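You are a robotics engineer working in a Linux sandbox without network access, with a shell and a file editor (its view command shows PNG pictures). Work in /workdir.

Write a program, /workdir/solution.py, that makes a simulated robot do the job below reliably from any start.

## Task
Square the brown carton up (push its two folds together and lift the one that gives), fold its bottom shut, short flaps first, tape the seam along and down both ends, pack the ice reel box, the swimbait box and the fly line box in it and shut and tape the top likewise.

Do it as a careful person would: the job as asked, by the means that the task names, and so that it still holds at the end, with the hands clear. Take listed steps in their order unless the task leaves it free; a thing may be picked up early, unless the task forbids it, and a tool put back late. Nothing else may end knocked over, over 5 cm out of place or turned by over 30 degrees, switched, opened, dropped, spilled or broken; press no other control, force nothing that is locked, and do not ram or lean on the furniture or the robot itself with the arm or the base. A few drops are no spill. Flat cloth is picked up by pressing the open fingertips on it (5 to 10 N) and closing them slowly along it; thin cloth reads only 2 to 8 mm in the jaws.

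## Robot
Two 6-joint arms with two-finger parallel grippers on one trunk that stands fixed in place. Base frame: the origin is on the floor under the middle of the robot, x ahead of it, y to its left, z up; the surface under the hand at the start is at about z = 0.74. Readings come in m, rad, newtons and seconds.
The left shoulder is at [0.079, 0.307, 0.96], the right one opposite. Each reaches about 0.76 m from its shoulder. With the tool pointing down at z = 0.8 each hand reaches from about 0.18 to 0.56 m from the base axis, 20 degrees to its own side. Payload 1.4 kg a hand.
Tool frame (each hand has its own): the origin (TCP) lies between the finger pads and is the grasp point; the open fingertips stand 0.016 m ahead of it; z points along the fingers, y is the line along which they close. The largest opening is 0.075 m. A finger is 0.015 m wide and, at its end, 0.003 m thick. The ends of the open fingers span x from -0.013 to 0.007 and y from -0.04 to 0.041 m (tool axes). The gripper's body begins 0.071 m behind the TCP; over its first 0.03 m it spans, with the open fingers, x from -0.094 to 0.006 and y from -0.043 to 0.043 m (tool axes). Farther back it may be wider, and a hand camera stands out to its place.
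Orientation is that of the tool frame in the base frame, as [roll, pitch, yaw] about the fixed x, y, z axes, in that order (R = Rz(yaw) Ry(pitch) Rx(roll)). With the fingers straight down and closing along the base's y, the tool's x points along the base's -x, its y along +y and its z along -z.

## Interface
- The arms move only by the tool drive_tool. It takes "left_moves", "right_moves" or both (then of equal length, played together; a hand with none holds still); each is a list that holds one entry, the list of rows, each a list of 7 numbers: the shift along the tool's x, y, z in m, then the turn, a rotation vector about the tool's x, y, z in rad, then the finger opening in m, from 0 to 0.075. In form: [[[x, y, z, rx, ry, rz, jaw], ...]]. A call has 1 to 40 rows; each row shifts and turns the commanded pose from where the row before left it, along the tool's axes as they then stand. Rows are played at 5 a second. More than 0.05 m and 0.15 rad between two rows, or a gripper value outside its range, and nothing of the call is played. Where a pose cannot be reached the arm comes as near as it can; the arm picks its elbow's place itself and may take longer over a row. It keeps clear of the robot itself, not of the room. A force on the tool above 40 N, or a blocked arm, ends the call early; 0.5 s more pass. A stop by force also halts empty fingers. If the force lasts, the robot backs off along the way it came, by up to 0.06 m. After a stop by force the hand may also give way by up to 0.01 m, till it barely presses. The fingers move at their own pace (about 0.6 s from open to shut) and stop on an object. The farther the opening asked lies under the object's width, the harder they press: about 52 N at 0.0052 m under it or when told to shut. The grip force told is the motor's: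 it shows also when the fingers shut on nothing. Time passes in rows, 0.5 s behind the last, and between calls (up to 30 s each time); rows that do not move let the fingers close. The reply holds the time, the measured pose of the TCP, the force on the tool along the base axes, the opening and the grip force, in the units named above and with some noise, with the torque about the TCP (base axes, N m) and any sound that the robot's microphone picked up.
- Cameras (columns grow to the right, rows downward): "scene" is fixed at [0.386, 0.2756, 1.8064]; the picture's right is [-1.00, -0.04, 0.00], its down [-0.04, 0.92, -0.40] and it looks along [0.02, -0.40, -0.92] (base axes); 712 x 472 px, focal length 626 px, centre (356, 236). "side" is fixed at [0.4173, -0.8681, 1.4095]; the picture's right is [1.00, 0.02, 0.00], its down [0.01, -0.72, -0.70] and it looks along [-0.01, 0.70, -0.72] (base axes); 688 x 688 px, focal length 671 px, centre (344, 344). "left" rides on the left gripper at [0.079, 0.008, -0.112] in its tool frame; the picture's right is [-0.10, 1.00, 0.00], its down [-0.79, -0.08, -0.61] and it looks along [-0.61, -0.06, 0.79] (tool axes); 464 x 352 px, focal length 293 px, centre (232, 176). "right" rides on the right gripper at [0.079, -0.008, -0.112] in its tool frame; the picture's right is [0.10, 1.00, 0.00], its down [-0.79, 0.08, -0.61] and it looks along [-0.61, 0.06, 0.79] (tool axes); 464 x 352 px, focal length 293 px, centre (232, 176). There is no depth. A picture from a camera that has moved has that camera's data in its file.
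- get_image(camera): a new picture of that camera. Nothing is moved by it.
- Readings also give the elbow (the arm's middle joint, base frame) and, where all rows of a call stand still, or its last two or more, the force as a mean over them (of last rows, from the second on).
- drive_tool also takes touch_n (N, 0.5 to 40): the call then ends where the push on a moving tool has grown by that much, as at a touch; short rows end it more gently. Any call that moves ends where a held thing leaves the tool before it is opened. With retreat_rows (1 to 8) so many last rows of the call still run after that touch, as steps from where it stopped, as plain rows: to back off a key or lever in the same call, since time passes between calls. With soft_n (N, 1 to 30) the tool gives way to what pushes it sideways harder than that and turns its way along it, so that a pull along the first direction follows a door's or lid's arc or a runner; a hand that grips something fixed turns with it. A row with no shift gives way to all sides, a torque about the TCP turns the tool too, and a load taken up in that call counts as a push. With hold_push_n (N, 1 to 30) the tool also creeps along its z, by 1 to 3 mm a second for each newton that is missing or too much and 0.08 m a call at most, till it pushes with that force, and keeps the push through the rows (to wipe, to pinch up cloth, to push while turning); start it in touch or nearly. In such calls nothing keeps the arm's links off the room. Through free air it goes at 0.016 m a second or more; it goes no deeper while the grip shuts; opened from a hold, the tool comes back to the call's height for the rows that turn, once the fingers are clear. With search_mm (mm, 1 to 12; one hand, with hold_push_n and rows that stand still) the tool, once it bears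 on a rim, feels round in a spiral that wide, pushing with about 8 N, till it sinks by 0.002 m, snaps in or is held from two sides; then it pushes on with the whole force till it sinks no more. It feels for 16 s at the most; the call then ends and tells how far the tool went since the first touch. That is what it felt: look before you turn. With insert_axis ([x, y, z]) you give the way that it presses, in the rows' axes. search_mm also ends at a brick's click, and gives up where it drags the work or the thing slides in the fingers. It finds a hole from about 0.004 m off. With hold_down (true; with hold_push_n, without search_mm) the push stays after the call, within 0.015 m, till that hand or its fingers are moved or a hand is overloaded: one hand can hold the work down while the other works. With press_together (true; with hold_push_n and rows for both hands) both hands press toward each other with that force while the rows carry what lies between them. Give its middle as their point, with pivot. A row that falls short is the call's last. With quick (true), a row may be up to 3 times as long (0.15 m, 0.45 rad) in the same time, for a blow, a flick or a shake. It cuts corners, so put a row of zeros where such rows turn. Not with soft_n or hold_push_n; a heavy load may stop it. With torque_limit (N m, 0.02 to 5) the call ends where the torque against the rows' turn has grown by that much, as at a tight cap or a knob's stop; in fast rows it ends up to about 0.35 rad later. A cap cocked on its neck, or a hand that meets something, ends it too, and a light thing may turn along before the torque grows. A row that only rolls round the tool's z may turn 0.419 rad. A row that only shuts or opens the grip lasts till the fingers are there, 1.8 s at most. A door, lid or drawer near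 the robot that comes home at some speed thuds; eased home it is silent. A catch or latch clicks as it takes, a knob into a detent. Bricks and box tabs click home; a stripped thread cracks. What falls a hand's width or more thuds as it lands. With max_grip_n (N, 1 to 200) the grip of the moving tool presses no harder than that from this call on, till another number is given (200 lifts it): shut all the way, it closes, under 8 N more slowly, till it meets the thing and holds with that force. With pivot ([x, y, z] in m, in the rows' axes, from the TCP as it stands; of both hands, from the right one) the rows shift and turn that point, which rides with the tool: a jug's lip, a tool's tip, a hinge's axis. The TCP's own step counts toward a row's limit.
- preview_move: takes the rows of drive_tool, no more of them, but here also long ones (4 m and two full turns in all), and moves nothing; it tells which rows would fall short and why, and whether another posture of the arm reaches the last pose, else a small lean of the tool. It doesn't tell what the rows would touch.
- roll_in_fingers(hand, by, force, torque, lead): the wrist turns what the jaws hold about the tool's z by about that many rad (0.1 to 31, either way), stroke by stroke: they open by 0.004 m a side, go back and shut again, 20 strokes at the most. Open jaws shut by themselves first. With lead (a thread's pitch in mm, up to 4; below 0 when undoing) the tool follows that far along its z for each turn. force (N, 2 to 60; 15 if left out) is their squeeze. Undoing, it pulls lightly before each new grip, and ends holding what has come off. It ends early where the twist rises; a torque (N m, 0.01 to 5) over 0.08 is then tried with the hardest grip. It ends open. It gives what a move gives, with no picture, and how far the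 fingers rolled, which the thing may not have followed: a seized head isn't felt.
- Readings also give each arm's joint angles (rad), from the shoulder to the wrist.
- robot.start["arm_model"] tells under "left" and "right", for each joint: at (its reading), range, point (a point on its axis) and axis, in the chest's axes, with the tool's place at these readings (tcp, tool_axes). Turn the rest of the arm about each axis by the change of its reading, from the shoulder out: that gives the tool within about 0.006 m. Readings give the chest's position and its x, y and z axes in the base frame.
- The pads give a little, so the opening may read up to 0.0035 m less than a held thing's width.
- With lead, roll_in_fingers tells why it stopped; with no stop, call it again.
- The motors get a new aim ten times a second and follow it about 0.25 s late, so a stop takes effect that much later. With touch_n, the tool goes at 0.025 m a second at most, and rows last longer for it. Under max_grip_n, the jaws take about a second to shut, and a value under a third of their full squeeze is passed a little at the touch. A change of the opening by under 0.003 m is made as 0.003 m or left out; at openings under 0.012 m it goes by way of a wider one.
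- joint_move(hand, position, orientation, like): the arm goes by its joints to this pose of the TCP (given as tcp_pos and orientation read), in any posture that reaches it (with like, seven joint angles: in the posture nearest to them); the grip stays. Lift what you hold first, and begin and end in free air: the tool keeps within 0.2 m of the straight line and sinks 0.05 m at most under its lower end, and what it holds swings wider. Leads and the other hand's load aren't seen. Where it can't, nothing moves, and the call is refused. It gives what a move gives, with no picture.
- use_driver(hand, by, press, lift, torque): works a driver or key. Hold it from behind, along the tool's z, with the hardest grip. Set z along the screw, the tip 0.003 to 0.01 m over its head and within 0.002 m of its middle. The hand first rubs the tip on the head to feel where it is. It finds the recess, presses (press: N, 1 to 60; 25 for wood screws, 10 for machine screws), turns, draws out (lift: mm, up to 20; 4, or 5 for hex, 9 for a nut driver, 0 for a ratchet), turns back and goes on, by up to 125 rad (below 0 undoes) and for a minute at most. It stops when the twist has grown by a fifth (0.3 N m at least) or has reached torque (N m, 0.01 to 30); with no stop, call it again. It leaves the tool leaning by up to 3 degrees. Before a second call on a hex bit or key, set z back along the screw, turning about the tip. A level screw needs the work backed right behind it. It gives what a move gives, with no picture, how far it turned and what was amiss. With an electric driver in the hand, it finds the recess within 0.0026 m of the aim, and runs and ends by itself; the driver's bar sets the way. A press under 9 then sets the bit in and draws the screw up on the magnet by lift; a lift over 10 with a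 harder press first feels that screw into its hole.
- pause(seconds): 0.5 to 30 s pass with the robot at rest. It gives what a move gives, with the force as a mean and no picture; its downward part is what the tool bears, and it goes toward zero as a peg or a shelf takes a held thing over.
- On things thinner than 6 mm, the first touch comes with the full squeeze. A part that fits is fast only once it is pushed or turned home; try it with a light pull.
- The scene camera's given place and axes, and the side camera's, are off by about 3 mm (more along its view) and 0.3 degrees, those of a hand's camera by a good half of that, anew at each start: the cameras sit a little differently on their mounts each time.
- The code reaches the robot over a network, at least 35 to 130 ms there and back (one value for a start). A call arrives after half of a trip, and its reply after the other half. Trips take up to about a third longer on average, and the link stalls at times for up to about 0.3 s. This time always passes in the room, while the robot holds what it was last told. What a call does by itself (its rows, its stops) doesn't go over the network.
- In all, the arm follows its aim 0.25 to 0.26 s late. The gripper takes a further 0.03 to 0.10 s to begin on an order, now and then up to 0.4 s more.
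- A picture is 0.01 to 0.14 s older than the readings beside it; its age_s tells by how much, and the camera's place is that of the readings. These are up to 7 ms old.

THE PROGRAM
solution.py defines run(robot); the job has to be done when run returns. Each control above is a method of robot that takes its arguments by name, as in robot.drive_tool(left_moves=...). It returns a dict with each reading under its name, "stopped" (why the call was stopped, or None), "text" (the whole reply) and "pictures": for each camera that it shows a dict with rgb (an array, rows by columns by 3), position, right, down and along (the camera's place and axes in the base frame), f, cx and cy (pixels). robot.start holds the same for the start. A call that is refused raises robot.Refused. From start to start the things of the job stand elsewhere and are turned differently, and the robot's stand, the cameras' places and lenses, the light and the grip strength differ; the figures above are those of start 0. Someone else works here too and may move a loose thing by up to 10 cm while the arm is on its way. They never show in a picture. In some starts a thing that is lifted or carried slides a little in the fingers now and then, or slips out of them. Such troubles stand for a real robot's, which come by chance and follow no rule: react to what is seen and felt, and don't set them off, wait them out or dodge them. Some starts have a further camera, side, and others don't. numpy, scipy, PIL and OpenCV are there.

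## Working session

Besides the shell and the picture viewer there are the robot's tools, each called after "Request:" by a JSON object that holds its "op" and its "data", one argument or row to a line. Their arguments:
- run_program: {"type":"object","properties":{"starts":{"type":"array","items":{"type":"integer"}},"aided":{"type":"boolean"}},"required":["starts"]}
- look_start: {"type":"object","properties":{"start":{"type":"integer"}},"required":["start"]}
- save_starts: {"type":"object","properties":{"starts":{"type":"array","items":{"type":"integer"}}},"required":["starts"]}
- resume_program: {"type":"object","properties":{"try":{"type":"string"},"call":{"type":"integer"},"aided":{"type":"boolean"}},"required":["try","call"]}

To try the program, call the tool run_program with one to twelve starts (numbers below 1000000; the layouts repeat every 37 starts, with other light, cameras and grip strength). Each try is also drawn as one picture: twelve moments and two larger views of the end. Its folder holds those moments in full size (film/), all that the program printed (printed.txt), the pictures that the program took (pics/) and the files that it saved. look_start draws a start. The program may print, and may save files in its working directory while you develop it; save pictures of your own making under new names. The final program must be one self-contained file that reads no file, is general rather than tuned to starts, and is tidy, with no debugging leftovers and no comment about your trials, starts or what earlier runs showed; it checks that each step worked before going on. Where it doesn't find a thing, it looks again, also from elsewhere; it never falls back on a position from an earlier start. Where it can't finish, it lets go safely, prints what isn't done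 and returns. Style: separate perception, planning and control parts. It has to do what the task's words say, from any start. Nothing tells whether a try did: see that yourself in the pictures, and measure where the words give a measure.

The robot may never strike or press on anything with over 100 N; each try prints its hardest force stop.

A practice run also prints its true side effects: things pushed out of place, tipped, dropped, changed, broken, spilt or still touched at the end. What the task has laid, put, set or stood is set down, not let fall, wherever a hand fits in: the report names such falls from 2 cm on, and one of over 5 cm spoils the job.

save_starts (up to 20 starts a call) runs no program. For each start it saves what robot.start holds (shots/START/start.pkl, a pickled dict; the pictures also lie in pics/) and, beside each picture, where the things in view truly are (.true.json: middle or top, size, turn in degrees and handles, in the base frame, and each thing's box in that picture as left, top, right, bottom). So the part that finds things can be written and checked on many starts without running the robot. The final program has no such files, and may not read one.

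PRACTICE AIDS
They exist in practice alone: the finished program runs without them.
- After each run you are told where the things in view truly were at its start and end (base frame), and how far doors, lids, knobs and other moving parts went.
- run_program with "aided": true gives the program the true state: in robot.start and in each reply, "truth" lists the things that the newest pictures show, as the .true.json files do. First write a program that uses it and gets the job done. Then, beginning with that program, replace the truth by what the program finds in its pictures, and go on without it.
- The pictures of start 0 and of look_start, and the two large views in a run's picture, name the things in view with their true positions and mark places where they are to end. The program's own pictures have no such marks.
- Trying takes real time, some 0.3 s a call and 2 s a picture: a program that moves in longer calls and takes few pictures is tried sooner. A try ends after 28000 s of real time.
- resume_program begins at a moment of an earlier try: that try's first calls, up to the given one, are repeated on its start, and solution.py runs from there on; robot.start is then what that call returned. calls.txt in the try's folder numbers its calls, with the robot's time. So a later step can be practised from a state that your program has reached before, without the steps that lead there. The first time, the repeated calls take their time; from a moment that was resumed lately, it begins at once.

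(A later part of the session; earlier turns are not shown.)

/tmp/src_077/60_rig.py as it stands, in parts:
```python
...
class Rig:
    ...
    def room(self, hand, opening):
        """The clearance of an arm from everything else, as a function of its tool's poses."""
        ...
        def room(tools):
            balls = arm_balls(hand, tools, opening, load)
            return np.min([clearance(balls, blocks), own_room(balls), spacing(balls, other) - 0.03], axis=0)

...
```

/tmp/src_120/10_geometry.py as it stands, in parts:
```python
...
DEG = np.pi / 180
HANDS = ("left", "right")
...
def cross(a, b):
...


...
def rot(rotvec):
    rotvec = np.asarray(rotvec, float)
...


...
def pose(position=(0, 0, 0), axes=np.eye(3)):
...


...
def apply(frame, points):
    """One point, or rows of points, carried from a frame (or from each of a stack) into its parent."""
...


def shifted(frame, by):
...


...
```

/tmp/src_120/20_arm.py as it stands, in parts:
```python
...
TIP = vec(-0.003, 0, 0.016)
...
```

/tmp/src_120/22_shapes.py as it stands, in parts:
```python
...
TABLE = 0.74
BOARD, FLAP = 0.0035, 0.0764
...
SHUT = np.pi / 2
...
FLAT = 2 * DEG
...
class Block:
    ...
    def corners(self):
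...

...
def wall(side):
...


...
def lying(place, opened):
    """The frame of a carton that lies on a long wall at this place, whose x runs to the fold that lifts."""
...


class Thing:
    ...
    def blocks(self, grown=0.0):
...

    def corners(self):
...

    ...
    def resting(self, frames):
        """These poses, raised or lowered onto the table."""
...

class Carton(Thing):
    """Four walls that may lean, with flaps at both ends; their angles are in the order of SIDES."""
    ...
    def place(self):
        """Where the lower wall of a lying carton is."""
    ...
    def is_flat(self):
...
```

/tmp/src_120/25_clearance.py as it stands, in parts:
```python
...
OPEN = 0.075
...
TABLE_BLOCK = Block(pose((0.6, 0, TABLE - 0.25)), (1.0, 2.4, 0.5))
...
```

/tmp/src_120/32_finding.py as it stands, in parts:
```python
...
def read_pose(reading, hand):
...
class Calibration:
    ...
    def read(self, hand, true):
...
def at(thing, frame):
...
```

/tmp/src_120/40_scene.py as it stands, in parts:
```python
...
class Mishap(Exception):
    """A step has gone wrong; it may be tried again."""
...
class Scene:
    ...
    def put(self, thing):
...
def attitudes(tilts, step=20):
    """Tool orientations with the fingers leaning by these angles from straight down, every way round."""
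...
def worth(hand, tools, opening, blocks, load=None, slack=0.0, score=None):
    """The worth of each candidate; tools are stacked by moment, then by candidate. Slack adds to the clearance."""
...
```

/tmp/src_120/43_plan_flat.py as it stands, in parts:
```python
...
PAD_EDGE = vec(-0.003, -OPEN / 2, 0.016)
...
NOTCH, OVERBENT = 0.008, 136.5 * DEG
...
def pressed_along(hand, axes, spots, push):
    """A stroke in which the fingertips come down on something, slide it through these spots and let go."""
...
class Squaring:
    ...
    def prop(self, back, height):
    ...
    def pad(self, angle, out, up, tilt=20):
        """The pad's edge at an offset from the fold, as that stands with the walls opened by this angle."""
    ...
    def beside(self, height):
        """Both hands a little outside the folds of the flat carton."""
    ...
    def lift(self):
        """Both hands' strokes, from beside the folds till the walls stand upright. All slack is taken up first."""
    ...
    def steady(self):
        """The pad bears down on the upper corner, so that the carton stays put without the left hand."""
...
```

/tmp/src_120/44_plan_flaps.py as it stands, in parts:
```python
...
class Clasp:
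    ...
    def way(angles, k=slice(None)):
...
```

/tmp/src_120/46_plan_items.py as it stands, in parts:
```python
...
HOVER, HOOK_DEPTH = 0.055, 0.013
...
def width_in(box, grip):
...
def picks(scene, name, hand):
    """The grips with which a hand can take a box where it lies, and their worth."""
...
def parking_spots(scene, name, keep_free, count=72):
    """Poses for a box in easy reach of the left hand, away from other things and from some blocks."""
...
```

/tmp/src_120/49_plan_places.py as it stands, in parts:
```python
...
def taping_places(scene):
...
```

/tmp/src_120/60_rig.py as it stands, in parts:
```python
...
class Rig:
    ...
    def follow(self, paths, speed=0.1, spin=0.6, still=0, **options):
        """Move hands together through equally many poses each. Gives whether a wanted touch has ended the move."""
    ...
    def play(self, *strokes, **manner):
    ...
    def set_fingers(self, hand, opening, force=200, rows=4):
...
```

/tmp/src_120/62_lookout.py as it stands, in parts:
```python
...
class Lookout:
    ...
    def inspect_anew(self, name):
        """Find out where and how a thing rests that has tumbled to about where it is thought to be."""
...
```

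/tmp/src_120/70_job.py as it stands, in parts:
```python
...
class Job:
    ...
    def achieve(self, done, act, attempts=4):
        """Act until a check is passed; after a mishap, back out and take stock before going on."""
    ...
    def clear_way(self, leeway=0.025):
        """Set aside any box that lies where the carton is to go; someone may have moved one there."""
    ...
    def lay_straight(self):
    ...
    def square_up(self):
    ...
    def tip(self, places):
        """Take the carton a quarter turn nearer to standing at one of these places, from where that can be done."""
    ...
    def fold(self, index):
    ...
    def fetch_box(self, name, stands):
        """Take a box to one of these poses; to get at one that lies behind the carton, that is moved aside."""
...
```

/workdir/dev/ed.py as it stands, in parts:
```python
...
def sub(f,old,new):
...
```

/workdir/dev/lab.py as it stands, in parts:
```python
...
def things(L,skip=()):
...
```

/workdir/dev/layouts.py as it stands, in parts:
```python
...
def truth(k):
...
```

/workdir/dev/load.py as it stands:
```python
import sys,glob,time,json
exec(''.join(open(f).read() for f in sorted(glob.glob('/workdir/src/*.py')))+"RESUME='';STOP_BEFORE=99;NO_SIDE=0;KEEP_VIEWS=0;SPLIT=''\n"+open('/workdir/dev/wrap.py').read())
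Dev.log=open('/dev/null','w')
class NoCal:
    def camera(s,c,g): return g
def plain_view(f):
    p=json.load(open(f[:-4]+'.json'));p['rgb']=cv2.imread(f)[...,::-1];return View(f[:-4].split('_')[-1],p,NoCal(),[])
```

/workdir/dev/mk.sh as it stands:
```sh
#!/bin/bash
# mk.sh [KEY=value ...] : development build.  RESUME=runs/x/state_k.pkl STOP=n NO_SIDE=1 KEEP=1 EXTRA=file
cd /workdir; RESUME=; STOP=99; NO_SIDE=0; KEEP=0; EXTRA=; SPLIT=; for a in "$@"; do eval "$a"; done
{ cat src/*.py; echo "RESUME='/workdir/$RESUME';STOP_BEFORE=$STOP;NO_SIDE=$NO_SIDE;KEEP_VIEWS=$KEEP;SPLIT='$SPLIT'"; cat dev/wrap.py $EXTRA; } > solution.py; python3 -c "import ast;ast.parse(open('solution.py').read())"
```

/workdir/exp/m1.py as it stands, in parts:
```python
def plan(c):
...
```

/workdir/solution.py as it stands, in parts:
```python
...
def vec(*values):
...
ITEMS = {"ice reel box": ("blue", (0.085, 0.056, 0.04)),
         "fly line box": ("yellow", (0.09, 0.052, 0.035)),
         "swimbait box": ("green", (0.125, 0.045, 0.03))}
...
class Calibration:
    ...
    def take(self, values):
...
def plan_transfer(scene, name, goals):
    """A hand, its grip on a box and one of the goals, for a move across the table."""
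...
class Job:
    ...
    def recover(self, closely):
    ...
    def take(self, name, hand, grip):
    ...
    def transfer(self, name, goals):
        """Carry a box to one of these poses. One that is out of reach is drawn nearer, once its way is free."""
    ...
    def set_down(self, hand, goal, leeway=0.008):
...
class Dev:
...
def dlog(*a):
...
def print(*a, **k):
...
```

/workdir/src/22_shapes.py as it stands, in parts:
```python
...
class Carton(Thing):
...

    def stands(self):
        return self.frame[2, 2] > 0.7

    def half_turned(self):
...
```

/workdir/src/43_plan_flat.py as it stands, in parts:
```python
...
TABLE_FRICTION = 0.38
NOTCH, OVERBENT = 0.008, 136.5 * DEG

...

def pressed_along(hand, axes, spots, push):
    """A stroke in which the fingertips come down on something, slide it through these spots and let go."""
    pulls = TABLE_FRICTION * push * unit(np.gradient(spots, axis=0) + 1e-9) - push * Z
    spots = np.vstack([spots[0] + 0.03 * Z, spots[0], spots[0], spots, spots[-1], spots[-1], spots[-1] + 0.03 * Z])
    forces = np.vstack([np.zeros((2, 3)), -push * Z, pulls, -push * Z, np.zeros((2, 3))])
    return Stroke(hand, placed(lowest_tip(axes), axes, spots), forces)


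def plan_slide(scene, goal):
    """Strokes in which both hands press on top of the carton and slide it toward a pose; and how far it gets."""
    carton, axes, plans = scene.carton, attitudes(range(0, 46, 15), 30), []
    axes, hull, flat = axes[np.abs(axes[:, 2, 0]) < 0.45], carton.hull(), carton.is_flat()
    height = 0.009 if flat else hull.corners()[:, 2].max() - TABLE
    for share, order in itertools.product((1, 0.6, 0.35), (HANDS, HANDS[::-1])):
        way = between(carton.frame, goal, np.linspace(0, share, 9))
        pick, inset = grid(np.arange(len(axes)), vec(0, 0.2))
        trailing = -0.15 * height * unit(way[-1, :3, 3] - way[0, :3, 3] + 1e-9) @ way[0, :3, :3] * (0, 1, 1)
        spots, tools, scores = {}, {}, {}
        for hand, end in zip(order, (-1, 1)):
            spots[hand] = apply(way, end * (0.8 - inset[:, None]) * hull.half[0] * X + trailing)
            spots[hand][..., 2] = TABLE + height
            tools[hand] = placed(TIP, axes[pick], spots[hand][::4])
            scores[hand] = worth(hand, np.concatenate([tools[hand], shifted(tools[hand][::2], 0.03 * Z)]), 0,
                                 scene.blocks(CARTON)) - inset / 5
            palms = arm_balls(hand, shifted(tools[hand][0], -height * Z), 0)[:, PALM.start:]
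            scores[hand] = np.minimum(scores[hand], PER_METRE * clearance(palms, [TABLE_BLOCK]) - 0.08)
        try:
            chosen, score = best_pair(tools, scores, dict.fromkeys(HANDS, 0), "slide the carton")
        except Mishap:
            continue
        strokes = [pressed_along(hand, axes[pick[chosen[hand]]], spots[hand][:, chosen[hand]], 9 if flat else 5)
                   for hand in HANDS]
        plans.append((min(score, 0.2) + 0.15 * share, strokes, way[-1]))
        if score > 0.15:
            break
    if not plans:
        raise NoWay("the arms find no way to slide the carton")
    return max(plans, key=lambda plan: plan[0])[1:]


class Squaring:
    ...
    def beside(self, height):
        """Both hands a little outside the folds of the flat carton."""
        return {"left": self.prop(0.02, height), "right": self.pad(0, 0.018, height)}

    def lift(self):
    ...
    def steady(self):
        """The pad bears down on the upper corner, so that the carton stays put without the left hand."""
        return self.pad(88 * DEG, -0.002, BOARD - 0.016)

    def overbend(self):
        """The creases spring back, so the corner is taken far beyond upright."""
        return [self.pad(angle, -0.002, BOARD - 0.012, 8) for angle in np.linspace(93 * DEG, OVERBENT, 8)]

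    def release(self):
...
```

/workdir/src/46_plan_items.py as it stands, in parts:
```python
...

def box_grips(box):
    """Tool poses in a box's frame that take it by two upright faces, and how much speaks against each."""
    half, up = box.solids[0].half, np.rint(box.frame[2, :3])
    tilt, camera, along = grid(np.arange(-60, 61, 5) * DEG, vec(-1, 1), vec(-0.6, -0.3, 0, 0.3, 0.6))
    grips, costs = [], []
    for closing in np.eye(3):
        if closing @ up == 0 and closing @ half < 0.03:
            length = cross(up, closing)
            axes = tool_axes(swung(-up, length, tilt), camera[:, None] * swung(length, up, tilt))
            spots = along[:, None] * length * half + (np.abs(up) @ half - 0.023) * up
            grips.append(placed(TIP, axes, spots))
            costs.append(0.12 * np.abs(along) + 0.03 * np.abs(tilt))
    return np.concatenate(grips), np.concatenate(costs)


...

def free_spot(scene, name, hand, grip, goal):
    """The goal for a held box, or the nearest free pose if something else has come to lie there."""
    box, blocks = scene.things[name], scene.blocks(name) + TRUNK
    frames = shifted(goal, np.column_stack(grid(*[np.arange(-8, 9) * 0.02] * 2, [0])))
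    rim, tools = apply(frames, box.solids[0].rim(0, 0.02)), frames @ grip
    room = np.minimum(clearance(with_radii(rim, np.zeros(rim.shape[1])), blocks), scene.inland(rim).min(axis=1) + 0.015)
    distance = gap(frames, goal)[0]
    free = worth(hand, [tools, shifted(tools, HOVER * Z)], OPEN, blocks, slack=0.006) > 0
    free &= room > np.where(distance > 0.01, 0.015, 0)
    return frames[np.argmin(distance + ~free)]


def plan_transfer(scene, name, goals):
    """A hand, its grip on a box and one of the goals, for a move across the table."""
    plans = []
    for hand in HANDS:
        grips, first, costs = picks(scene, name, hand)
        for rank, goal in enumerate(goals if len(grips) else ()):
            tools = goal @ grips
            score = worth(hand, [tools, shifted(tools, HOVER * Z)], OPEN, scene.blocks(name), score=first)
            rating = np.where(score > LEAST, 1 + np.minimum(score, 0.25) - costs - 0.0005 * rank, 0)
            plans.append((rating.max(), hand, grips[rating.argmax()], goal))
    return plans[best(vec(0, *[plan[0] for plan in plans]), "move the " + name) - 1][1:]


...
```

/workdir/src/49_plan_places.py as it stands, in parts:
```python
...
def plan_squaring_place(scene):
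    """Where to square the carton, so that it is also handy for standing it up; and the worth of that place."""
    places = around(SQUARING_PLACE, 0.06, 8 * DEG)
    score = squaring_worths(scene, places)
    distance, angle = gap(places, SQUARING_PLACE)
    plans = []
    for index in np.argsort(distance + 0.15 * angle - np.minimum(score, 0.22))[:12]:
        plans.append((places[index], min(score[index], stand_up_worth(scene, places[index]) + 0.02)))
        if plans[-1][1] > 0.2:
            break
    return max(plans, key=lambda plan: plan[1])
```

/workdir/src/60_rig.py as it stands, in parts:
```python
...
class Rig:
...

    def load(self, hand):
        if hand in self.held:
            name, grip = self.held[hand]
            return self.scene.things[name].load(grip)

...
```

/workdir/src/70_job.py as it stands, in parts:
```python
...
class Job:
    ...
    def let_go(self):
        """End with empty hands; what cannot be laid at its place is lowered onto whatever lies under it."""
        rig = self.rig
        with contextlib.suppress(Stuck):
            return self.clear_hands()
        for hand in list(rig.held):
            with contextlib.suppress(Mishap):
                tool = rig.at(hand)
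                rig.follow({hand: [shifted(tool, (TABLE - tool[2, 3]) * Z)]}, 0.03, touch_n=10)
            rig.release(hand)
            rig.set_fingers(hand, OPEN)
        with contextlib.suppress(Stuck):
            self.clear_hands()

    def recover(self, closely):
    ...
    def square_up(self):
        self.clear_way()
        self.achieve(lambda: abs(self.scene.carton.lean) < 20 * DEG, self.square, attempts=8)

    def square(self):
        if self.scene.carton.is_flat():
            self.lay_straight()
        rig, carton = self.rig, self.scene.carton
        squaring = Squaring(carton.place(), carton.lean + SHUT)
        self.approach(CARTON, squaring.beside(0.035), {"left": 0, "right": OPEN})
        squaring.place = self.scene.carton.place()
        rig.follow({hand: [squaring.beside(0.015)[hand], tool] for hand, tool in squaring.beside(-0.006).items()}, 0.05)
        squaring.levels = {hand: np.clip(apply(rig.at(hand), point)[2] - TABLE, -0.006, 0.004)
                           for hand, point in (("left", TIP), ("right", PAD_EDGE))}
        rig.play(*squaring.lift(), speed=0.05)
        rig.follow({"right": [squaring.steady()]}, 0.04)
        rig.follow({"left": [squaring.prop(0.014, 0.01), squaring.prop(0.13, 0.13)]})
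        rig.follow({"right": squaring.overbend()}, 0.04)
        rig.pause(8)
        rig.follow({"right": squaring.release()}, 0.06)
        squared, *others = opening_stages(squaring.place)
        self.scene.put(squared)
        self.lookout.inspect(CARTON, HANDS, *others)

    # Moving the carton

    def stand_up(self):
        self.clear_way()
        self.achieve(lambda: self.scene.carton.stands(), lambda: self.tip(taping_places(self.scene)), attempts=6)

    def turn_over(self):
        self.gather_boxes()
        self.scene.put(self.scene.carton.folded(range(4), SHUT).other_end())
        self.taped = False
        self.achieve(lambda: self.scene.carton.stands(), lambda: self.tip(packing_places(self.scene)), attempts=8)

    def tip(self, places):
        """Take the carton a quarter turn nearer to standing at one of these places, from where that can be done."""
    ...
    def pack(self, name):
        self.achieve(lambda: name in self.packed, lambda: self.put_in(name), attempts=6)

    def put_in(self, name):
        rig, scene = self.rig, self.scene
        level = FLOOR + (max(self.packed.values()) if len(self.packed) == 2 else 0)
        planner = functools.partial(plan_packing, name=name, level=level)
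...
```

View /workdir/v/b.jpg

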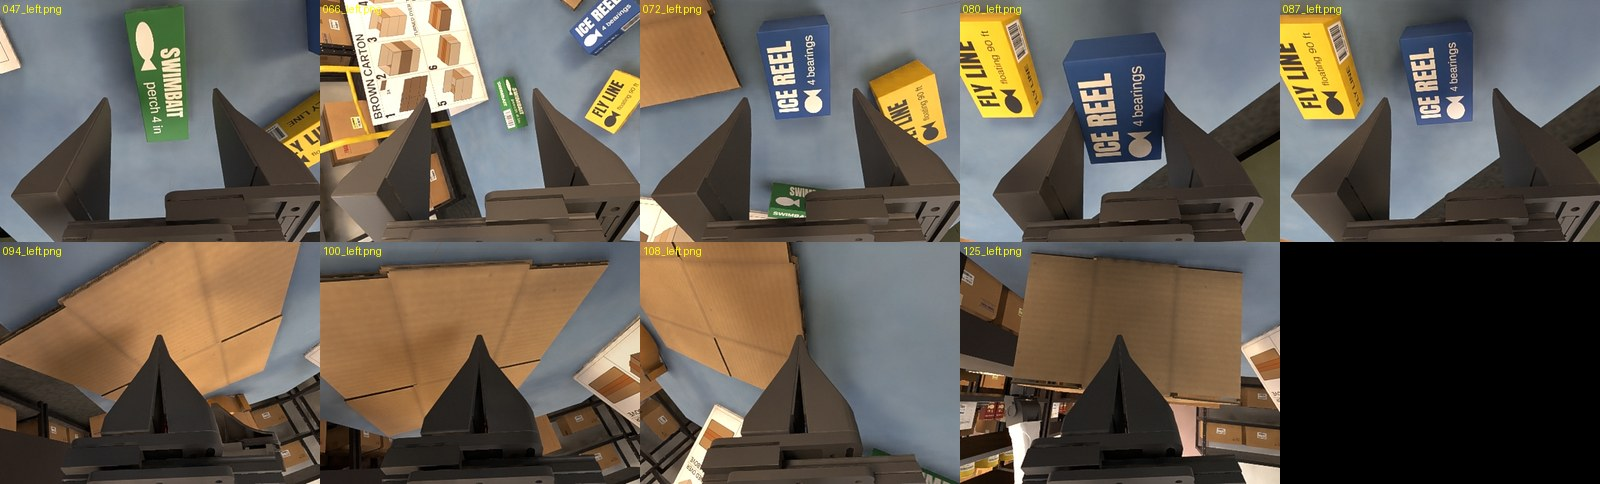

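```bash
cd /workdir; cat dev/ed.py; rm -rf /tmp/src_122; cp -r src /tmp/src_122; cat > /tmp/e1.py <<'EOF'
exec(open('dev/ed.py').read())
# --- shapes
sub('22', '''    def stands(self):
        return self.frame[2, 2] > 0.7
''', '''    def is_squared(self):
        """Whether the walls are open far enough for the carton to be stood on an end, as it may have been."""
        return self.lean > -20 * DEG or abs(self.frame[2, 2]) > 0.7

    def stands(self):
        return self.frame[2, 2] > 0.7
''')
# --- sliding a half-open carton
sub('43', '''def pressed_along(hand, axes, spots, push):''', '''def pressed_along(hand, axes, spots, push, rise=0.03 * Z):''')
sub('43', '''np.vstack([spots[0] + 0.03 * Z, spots[0], spots[0], spots, spots[-1], spots[-1], spots[-1] + 0.03 * Z])''',
 '''np.vstack([spots[0] + rise, spots[0], spots[0], spots, spots[-1], spots[-1], spots[-1] + rise])''')
sub('43', '''    """Strokes in which both hands press on top of the carton and slide it toward a pose; and how far it gets."""
    carton, axes, plans = scene.carton, attitudes(range(0, 46, 15), 30), []
    axes, hull, flat = axes[np.abs(axes[:, 2, 0]) < 0.45], carton.hull(), carton.is_flat()
    height = 0.009 if flat else hull.corners()[:, 2].max() - TABLE
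''', '''    """Strokes in which both hands press on top of the carton and slide it toward a pose; and how far it gets.

    A half open carton is pressed flat for this.
    """
    flat, axes, plans = not scene.carton.is_squared(), attitudes(range(0, 46, 15), 30), []
    carton = Carton(frame=lying(scene.carton.place(), FLAT)) if flat else scene.carton
    axes, hull, sprung = axes[np.abs(axes[:, 2, 0]) < 0.45], carton.hull(), (scene.carton.frame - carton.frame)[:3, 3]
    height, push = (0.009, 9) if flat else (hull.corners()[:, 2].max() - TABLE, 5)
    rise = 0.03 * Z + 2 * sprung
''')
sub('43', '''shifted(tools[hand][::2], 0.03 * Z)]), 0,''', '''shifted(tools[hand][::2], rise)]), 0,''')
sub('43', '''spots[hand][:, chosen[hand]], 9 if flat else 5)''', '''spots[hand][:, chosen[hand]], push, rise)''')
sub('43', '''        plans.append((min(score, 0.2) + 0.15 * share, strokes, way[-1]))''',
 '''        plans.append((min(score, 0.2) + 0.15 * share, strokes, shifted(way[-1], sprung)))''')
# --- squaring
sub('43', '''        """Both hands a little outside the folds of the flat carton."""
        return {"left": self.prop(0.02, height), "right": self.pad(0, 0.018, height)}
''', '''        """Both hands a little outside the folds."""
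        return {"left": self.prop(0.02, height), "right": self.pad(self.opened - FLAT, 0.018, height)}

    def feel(self, hand, tool):
        """Take a hand's height from where it has got to, when it was sent a little lower than beside its fold."""
        point = TIP if hand == "left" else PAD_EDGE
        self.levels[hand] += np.clip((apply(tool, point) - apply(self.beside(0)[hand], point))[2], -0.006, 0.004)
''')
sub('43', '''        """The pad bears down on the upper corner, so that the carton stays put without the left hand."""
        return self.pad(88 * DEG, -0.002, BOARD - 0.016)
''', '''        """The hand bears down, so that the carton stays put without the left one.

        The pad bears on the upper corner; should it slide past that, the other finger comes down on the upper wall.
        """
        return [self.pad(88 * DEG, -0.002, BOARD - 0.016), self.pad(SHUT, -0.002, BOARD - 0.016, 8)]
''')
sub('43', '''        return [self.pad(angle, -0.002, BOARD - 0.012, 8) for angle in np.linspace(93 * DEG, OVERBENT, 8)]
''', '''        return [self.pad(angle, -0.002, BOARD - depth, 8)
                for angle, depth in np.linspace((93 * DEG, 0.016), (OVERBENT, 0.012), 8)]
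''')
sub('43', '''NOTCH, OVERBENT = 0.008, 136.5 * DEG''', '''NOTCH, OVERBENT, BEARING = 0.008, 136.5 * DEG, 0.009''')
sub('60', '''    def load(self, hand):''', '''    def borne(self, hand):
        """How far a hand stays above where it was sent, which tells how hard it bears on something."""
        return (read_pose(self.reading, hand) - self.sent[hand])[2, 3]

    def load(self, hand):''')
sub('70', '''        self.achieve(lambda: abs(self.scene.carton.lean) < 20 * DEG, self.square, attempts=8)

    def square(self):
        if self.scene.carton.is_flat():
            self.lay_straight()
''', '''        self.achieve(lambda: self.scene.carton.is_squared(), self.square, attempts=8)

    def square(self):
        self.lay_straight()
''')
sub('70', '''        squaring.levels = {hand: np.clip(apply(rig.at(hand), point)[2] - TABLE, -0.006, 0.004)
                           for hand, point in (("left", TIP), ("right", PAD_EDGE))}
        rig.play(*squaring.lift(), speed=0.05)
        rig.follow({"right": [squaring.steady()]}, 0.04)
''', '''        for hand in HANDS:
            squaring.feel(hand, rig.at(hand))
        rig.play(*squaring.lift(), speed=0.05)
        self.bear_down(squaring)
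''')
sub('70', '''    # Moving the carton

    def stand_up(self):
        self.clear_way()
        self.achieve(lambda: self.scene.carton.stands(), lambda: self.tip(taping_places(self.scene)), attempts=6)
''', '''    def bear_down(self, squaring):
        squaring.levels["right"] = max(squaring.levels["right"], 0)
        self.rig.follow({"right": squaring.steady()}, 0.04)
        for _ in range(3):
            lacking = BEARING - self.rig.borne("right")
            if lacking < 0.002:
                return
            squaring.levels["right"] -= lacking
            self.rig.follow({"right": squaring.steady()[1:]}, 0.03)
        raise Mishap("the walls have not risen with the right hand")

    # Moving the carton

    def stand_up(self):
        def advance():
            self.square_up()
            self.tip(taping_places(self.scene))

        self.achieve(lambda: self.scene.carton.stands(), advance, attempts=6)
''')
# --- boxes on a narrow face
sub('46', '''def box_grips(box):''', '''def lies_flat(box):
    return abs(box.frame[2, 2]) > 0.7


def leans(frame):
    return np.abs(frame[2, :3]).max() < 0.98


def letting_go(box, grip, goal):
    """The opening that lets go of a box; beside a leaning one, the lower finger has little room."""
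    return width_in(box, grip) + 0.014 if leans(goal) else OPEN


def box_grips(box):''')
sub('46', '''def free_spot(scene, name, hand, grip, goal):''', '''def leaning_spots(scene, name):
    """Poses from which a box that stands on a narrow face will sink onto its widest one."""
    box = scene.things[name]
    about, spots = cross(np.rint(box.frame[2, :3]), Z), parking_spots(scene, name, [scene.carton.hull()], 180)[::5]
    return box.resting(np.concatenate([spots @ pose(axes=rot(lean * DEG * about)) for lean in (70, -70, 52, -52)]))


def free_spot(scene, name, hand, grip, goal):''')
sub('46', '''    plans = []
    for hand in HANDS:
        grips, first, costs = picks(scene, name, hand)
        for rank, goal in enumerate(goals if len(grips) else ()):
            tools = goal @ grips
            score = worth(hand, [tools, shifted(tools, HOVER * Z)], OPEN, scene.blocks(name), score=first)
''', '''    box, plans = scene.things[name], []
    for hand in HANDS:
        grips, first, costs = picks(scene, name, hand)
        for rank, goal in enumerate(goals if len(grips) else ()):
            tools, opening = goal @ grips, letting_go(box, grips[0], goal)
            score = worth(hand, [tools, shifted(tools, HOVER * Z)], OPEN, scene.blocks(name), score=first)
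            if leans(goal):
                score = worth(hand, [tools, tools @ pose(-HOVER * Z)], opening, [TABLE_BLOCK], slack=0.001, score=score)
''')
sub('70', '''        rig.set_fingers(hand, OPEN)
        self.scene.put(at(self.scene.things[name], goal))
        rig.follow({hand: [shifted(goal @ grip, HOVER * Z)]})
''', '''        rig.set_fingers(hand, letting_go(self.scene.things[name], grip, goal))
        self.scene.put(at(self.scene.things[name], goal))
        if leans(goal):
            rig.follow({hand: [goal @ grip @ pose(-HOVER * Z)]}, 0.05)
            return self.lookout.inspect_anew(name)
        rig.follow({hand: [shifted(goal @ grip, HOVER * Z)]})
''')
sub('70', '''lambda: self.put_in(name), attempts=6)

    def put_in(self, name):
        rig, scene = self.rig, self.scene
''', '''lambda: self.put_in(name), attempts=8)

    def put_in(self, name):
        """A box that has come to stand on a narrow face would be in the short flaps' way, so it is laid flat first."""
        rig, scene = self.rig, self.scene
        if not lies_flat(scene.things[name]):
            return self.fetch_box(name, leaning_spots(scene, name))
''')
EOF
python3 /tmp/e1.py; cat exp/drop.py; sed -n 150,200p dev/wrap.py; cat dev/boxsim.py | head -60
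```

```text
import os;os.chdir('/workdir')
import glob
def F(f): return glob.glob('src/'+f+'*')[0] if f[0].isdigit() else f
def sub(f,old,new):
    f=F(f);s=open(f).read();assert s.count(old)==1,(f,old,s.count(old));open(f,'w').write(s.replace(old,new))
def cut(f,a,b,new):
    f=F(f);s=open(f).read();assert s.count(a)==1,(f,a,s.count(a));i=s.index(a);j=s.index(b,i+1) if b else len(s);open(f,'w').write(s[:i]+new+s[j:])
# the gun is let go at a random point of its way to the strip's start, DROPS times
DROPS = 4; Dev.drops = 0; Dev.rnd = None
_follow2 = Rig.follow
def f(s, paths, *a, **k):
    who = caller()
    if not (who.startswith('tape:') and 'travel' in who and s.held.get('right') and 'right' in paths and Dev.drops < DROPS): return _follow2(s, paths, *a, **k)
    Dev.rnd = Dev.rnd or np.random.default_rng(int(abs(s.scene.carton.frame[0, 3]) * 1e7)); Dev.drops += 1
    path = list(paths['right']); n = int(Dev.rnd.uniform(.25, 1.1) * len(path)); n = min(n, len(path) - 1)
    _follow2(s, {'right': path[:max(n - 3, 1)]}, *a)
    name, grip = s.held['right']; keep_bearing = s.bearing
    rows, sent = [], s.sent['right']
    aims = s.calibration.read('right', s.bearing('right', np.array([path[min(max(n - 3, 1) + i, len(path) - 1)] for i in range(7)])))
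    for i, aim in enumerate(aims):
        step, sent = inverse(sent) @ aim, aim
        rows.append([float(v) for v in (*step[:3, 3], *rotvec_of(step), .045 if i >= 2 else 0)])
    s.call(s.robot.drive_tool, right_moves=[rows]); s.sent['right'] = read_pose(s.reading, 'right')
    s.call(s.robot.pause, seconds=1.5)
    s.call(s.robot.drive_tool, right_moves=[[[0.] * 7] * 4])
    dlog('DROP', Dev.drops, f'{n}/{len(path)}', 'held' if s.held else '', s.gap('right'))
    raise Mishap('dropped on purpose')
Rig.follow = f
def gun_note(s, r, *a):
    if GUN in (r.name,) and GUN in Dev.truth:
        t = Dev.truth[GUN]; dlog('GUNPOSE over', quarters_over(r.frame), f'pitch {np.arcsin(r.frame[2, 0]) / DEG:.0f}', t['centre'], t['yaw'], t['tilt'], t.get('handles'), '' if GUN in Dev.fresh else 'stale')
patch(Lookout, 'search', gun_note)
patch(Job, 'push', lambda s, r, n, st, g: dlog('PULLED', n, st.hand, 'to', xyy(g), quarters_over(g)))
patch(Job, 'lay_gun', lambda s, r, g: dlog('LAID', xyy(g), quarters_over(g), round(g[2, 2], 2)))
    if robot.start['clock'] > 0:
        f = os.environ.get('STATE') or RESUME
        if not f.endswith('pkl'):
            f = min(glob.glob('/workdir/runs/*/state_*.key'), key=lambda p: np.abs(np.loadtxt(p) - state_key(robot.start)).sum())[:-3] + 'pkl'
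            print('state', f[14:], np.abs(np.loadtxt(f[:-3] + 'key') - state_key(robot.start)).sum().round(3))
        job, first, Dev.calls, Dev.truth = undump(f, spy); job.rig.reading = robot.start if 'left_tcp_pos' in robot.start else job.rig.reading
        Dev.fresh = (); job.rig.calibration.take(job.rig.calibration.values)
    else: job = Job(spy)
    Dev.job = job
    for k, (name, step) in enumerate(job.steps()):
        if k < first: continue
        if k >= STOP_BEFORE: break
        job.rig.pause(0.5); dump((job, k, Dev.calls, Dev.truth), f'state_{k}.pkl'); dlog('=====', k, name, f'real={time.time()-t0:.0f}')
        try: step()
        except Exception:
            tb = traceback.extract_tb(sys.exc_info()[2]); print('FAILED', k, name, repr(sys.exc_info()[1]), '<'.join(f'{f.name}:{f.lineno}' for f in tb[::-1][:6])); return
    job.rig.pause(0.5); dump((job, k + (k < STOP_BEFORE), Dev.calls, Dev.truth), f'state_{k + (k < STOP_BEFORE)}.pkl')
    print(f'end call {Dev.calls} t={Dev.clock:.0f} real={time.time()-t0:.0f}', state())
_print = builtins.print
def print(*a, **k):
    _print(*a, **k)
    if 'file' not in k and Dev.log: _print('PRINT', *a, file=Dev.log, flush=True)
def revive(robot, f):
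    """For experiments at any call: the job of an earlier state, with the hands where they are now."""
    Dev.log = open('log.txt', 'w'); spy = Spy(robot)
    job, _, _, truth = undump('/workdir/runs/' + f, spy); Dev.truth = {**truth, **Dev.truth}; Dev.job = job; rig = job.rig; rig.calibration.take(rig.calibration.values)
    rig.reading = robot.start if 'left_tcp_pos' in robot.start else spy.pause(seconds=.5)
    rig.sent = {h: read_pose(rig.reading, h) for h in HANDS}
    rig.openings = {h: 0 if rig.reading[h + '_gripper_force'] > 2 else min(rig.gap(h), OPEN) for h in HANDS}
    return job
_tape_contrasts = tape_contrasts if 'tape_contrasts' in globals() else None
def tape_contrasts(*a):
    r = _tape_contrasts(*a); dlog('TAPE', r.round(2)); return r
def roller_note(rig):
    if rig.held.get('right', [0])[0] != GUN or GUN not in Dev.truth or 'handles' not in Dev.truth[GUN]: return ''
    F = inverse(rig.scene.carton.frame); g = F @ rig.at('right') @ inverse(rig.held['right'][1]); t = Dev.truth[GUN]
    c, h = (apply(F, vec(*p)) for p in (t['centre'], t['handles'][0]))
    a = np.arctan2((c - h)[2], (c - h)[0]) - np.arctan2(.017, .091); r = c + ROLLER[0] * swung(X, Z, a) + ROLLER[1] * swung(Z, -X, a)
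    return f" roller{(1000*apply(g, ROLLER)).round()} true{(1000*r).round()}" if abs(r[1]) < .03 and abs(r[0]) < .2 else ''
import warnings
warnings.showwarning = lambda m, *a, **k: Dev.log and dlog('WARN', m, [f"{f.name}:{f.lineno}" for f in traceback.extract_stack()[-7:-2]])

# line coverage
COVER = set()
def start_cover():
    mon, me = sys.monitoring, start_cover.__code__.co_filename
    def line(code, n):
        if code.co_filename == me: COVER.add(n)
        return mon.DISABLE
    mon.use_tool_id(3, 'cover'); mon.register_callback(3, mon.events.LINE, line); mon.set_events(3, mon.events.LINE)
_run = run
"""boxsim.py seed0 n : the logistics of the boxes, planned only, on random arrangements"""
exec(open('/workdir/dev/load.py').read())
import io,contextlib as cl
class Nop:
    def __init__(s,sc): s.sc=sc
    def views(s,*a): return []
    def locate(s,n,*a): return s.sc.things[n]
class Sim(Job):
    def take(s,name,hand,grip): s.held=name,grip
    def set_down(s,hand,goal,leeway=0):
        n,g=s.held; goal=free_spot(s.scene,n,hand,g,goal); s.scene.put(at(s.scene.things[n],goal)); s.acts.append('c'+n[:3])
    def push(s,name,stroke,goal): s.scene.put(at(s.scene.things[name],goal)); s.acts.append('h'+name[:3])
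    def recover(s,closely): s.acts.append('!')
    def bring_to(s,places,*a):
        g=s.scene.carton.resting(places[0])
        if gap(g,s.scene.carton.frame)[0]>.025: s.acts.append('B')
        s.scene.put(at(s.scene.carton,g))
    def put_in(s,name):
        scene=s.scene; level=FLOOR+(max(s.packed.values()) if len(s.packed)==2 else 0)
        planner=functools.partial(plan_packing,name=name,level=level)
        try: s.plan_at(packing_places(scene),planner,0.025,10*DEG)
        except NoWay: return s.fetch_box(name,packing_stands(scene,name,level))
        s.note_packed(name); s.acts.append('P')
STATES=sorted(glob.glob('/workdir/runs/1[01][89]_*/state_2.pkl'))
def sample(seed):
    rng=np.random.default_rng(seed); f=STATES[rng.integers(len(STATES))]
    job,*_=undump(f); job.rig.calibration.take(job.rig.calibration.values); job.__class__=Sim; sc=job.scene
    job.lookout=Nop(sc); job.acts=[]; c=sc.carton.hull().frame[:3,3]
    for n in ITEMS: sc.things.pop(n)
    for n in ITEMS:
        while True:
            b=item(n); b=at(b,b.resting(upright(vec(rng.uniform(.24,.72),c[1]+rng.uniform(.2,.52),0),rng.uniform(0,6.28))))
            if intrusion(b,sc.blocks())<-.03 and sc.inland(apply(b.frame,b.corners())).min()>.02 and np.linalg.norm(b.frame[:2,3]-(.079,.307))<.69: break
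        sc.put(b)
    return job,f
def sim(seed):
    job,f=sample(seed); sc=job.scene; start=[xyy(sc.things[n].frame) for n in ITEMS]; res='ok'; t=time.time(); out=io.StringIO()
    try:
      with cl.redirect_stdout(out):
        job.clear_way(.012); job.acts.append('|')
        sc.put(Carton(0,upper=[SHUT]*4,frame=taping_places(sc)[0])); job.gather_boxes(); job.acts.append('|')
        sc.put(Carton(0,lower=[SHUT]*4,frame=packing_places(sc)[0]))
        for n in PACKING: job.pack(n)
    except Exception as e: res='FAIL '+repr(e)+out.getvalue().split('\n')[-2]
    _print(seed,res,' '.join(job.acts)[:150],*(start if res!='ok' or '!' in job.acts else ()),f'{time.time()-t:.0f}s',flush=True)
if __name__=='__main__':
    for s in range(int(sys.argv[1]),int(sys.argv[1])+int(sys.argv[2])): sim(s)
```

```bash
cd /workdir; cat > exp/half.py <<'EOF'
# the first squaring is broken off half way; on odd layouts the carton then has to be slid; then boxes are stood up and laid flat
Dev.broke = 0
_square = Job.square
_bear = Job.bear_down
def bear(s, sq):
    if Dev.broke < 1:
        Dev.broke += 1; rnd = np.random.default_rng(int(abs(s.scene.carton.frame[0, 3]) * 1e7))
        s.rig.follow({'right': [sq.pad(a * DEG, 0.0, 0.002) for a in (75, 60, 45, 30)] + [sq.pad(30 * DEG, 0.03, 0.03)]}, 0.06)
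        if rnd.uniform() < .5:
            s.squaring_place = shifted(s.squaring_place, vec(-0.01, -0.025, 0)); s.squaring_worth = 1
            global squaring_worths
            old = squaring_worths
            def once(*a):
                global squaring_worths
                squaring_worths = old; return vec(0)
            squaring_worths = once
        raise Mishap('broken off on purpose')
    _bear(s, sq); dlog('BORNE', round(1000 * s.rig.borne('right'), 1), sq.levels)
Job.bear_down = bear
def stand_boxes(s):
    global leans
    sc = s.scene; rnd = np.random.default_rng(int(abs(sc.carton.frame[0, 3]) * 1e7))
    for name in ITEMS:
        for axis in [Y, Z][:1 + (rnd.uniform() < .75)]:
            box = sc.things[name]; spots = parking_spots(sc, name, [sc.carton.hull()], 180)[::5]
            goals = box.resting(np.concatenate([spots @ pose(axes=rot(a * SHUT * axis)) for a in (1, -1)]))
            keep = leans; leans = lambda f: True
            try: plan = plan_transfer(sc, name, goals)
            except NoWay: dlog('CANNOT STAND', name); break
            finally: leans = keep
            try: s.take(name, *plan[:2]); s.set_down(plan[0], plan[2])
            except Mishap as m: dlog('STAND MISHAP', m); s.recover(True)
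        t = Dev.truth[name]; dlog('STOOD', name, sc.things[name].frame[2, :3].round(1), t['centre'], t['tilt'])
        t0 = Dev.clock
        try: s.achieve(lambda: lies_flat(sc.things[name]), lambda: s.transfer(name, leaning_spots(sc, name)))
        except Stuck: dlog('STUCK')
        t = Dev.truth[name]; print('FLAT', name, sc.things[name].frame[2, :3].round(1), t['centre'], t['tilt'], round(Dev.clock - t0))
_steps = Job.steps
Job.steps = lambda s: _steps(s)[:5] + [('boxes', lambda: stand_boxes(s))]
EOF
bash dev/mk.sh EXTRA=exp/half.py; python3 dev/lint.py | tail -5
```

```text
unused []
local unused sliding_ways {'_hand'}
3418 lines; >120: 0 >125: 0 max 120
dups []
```

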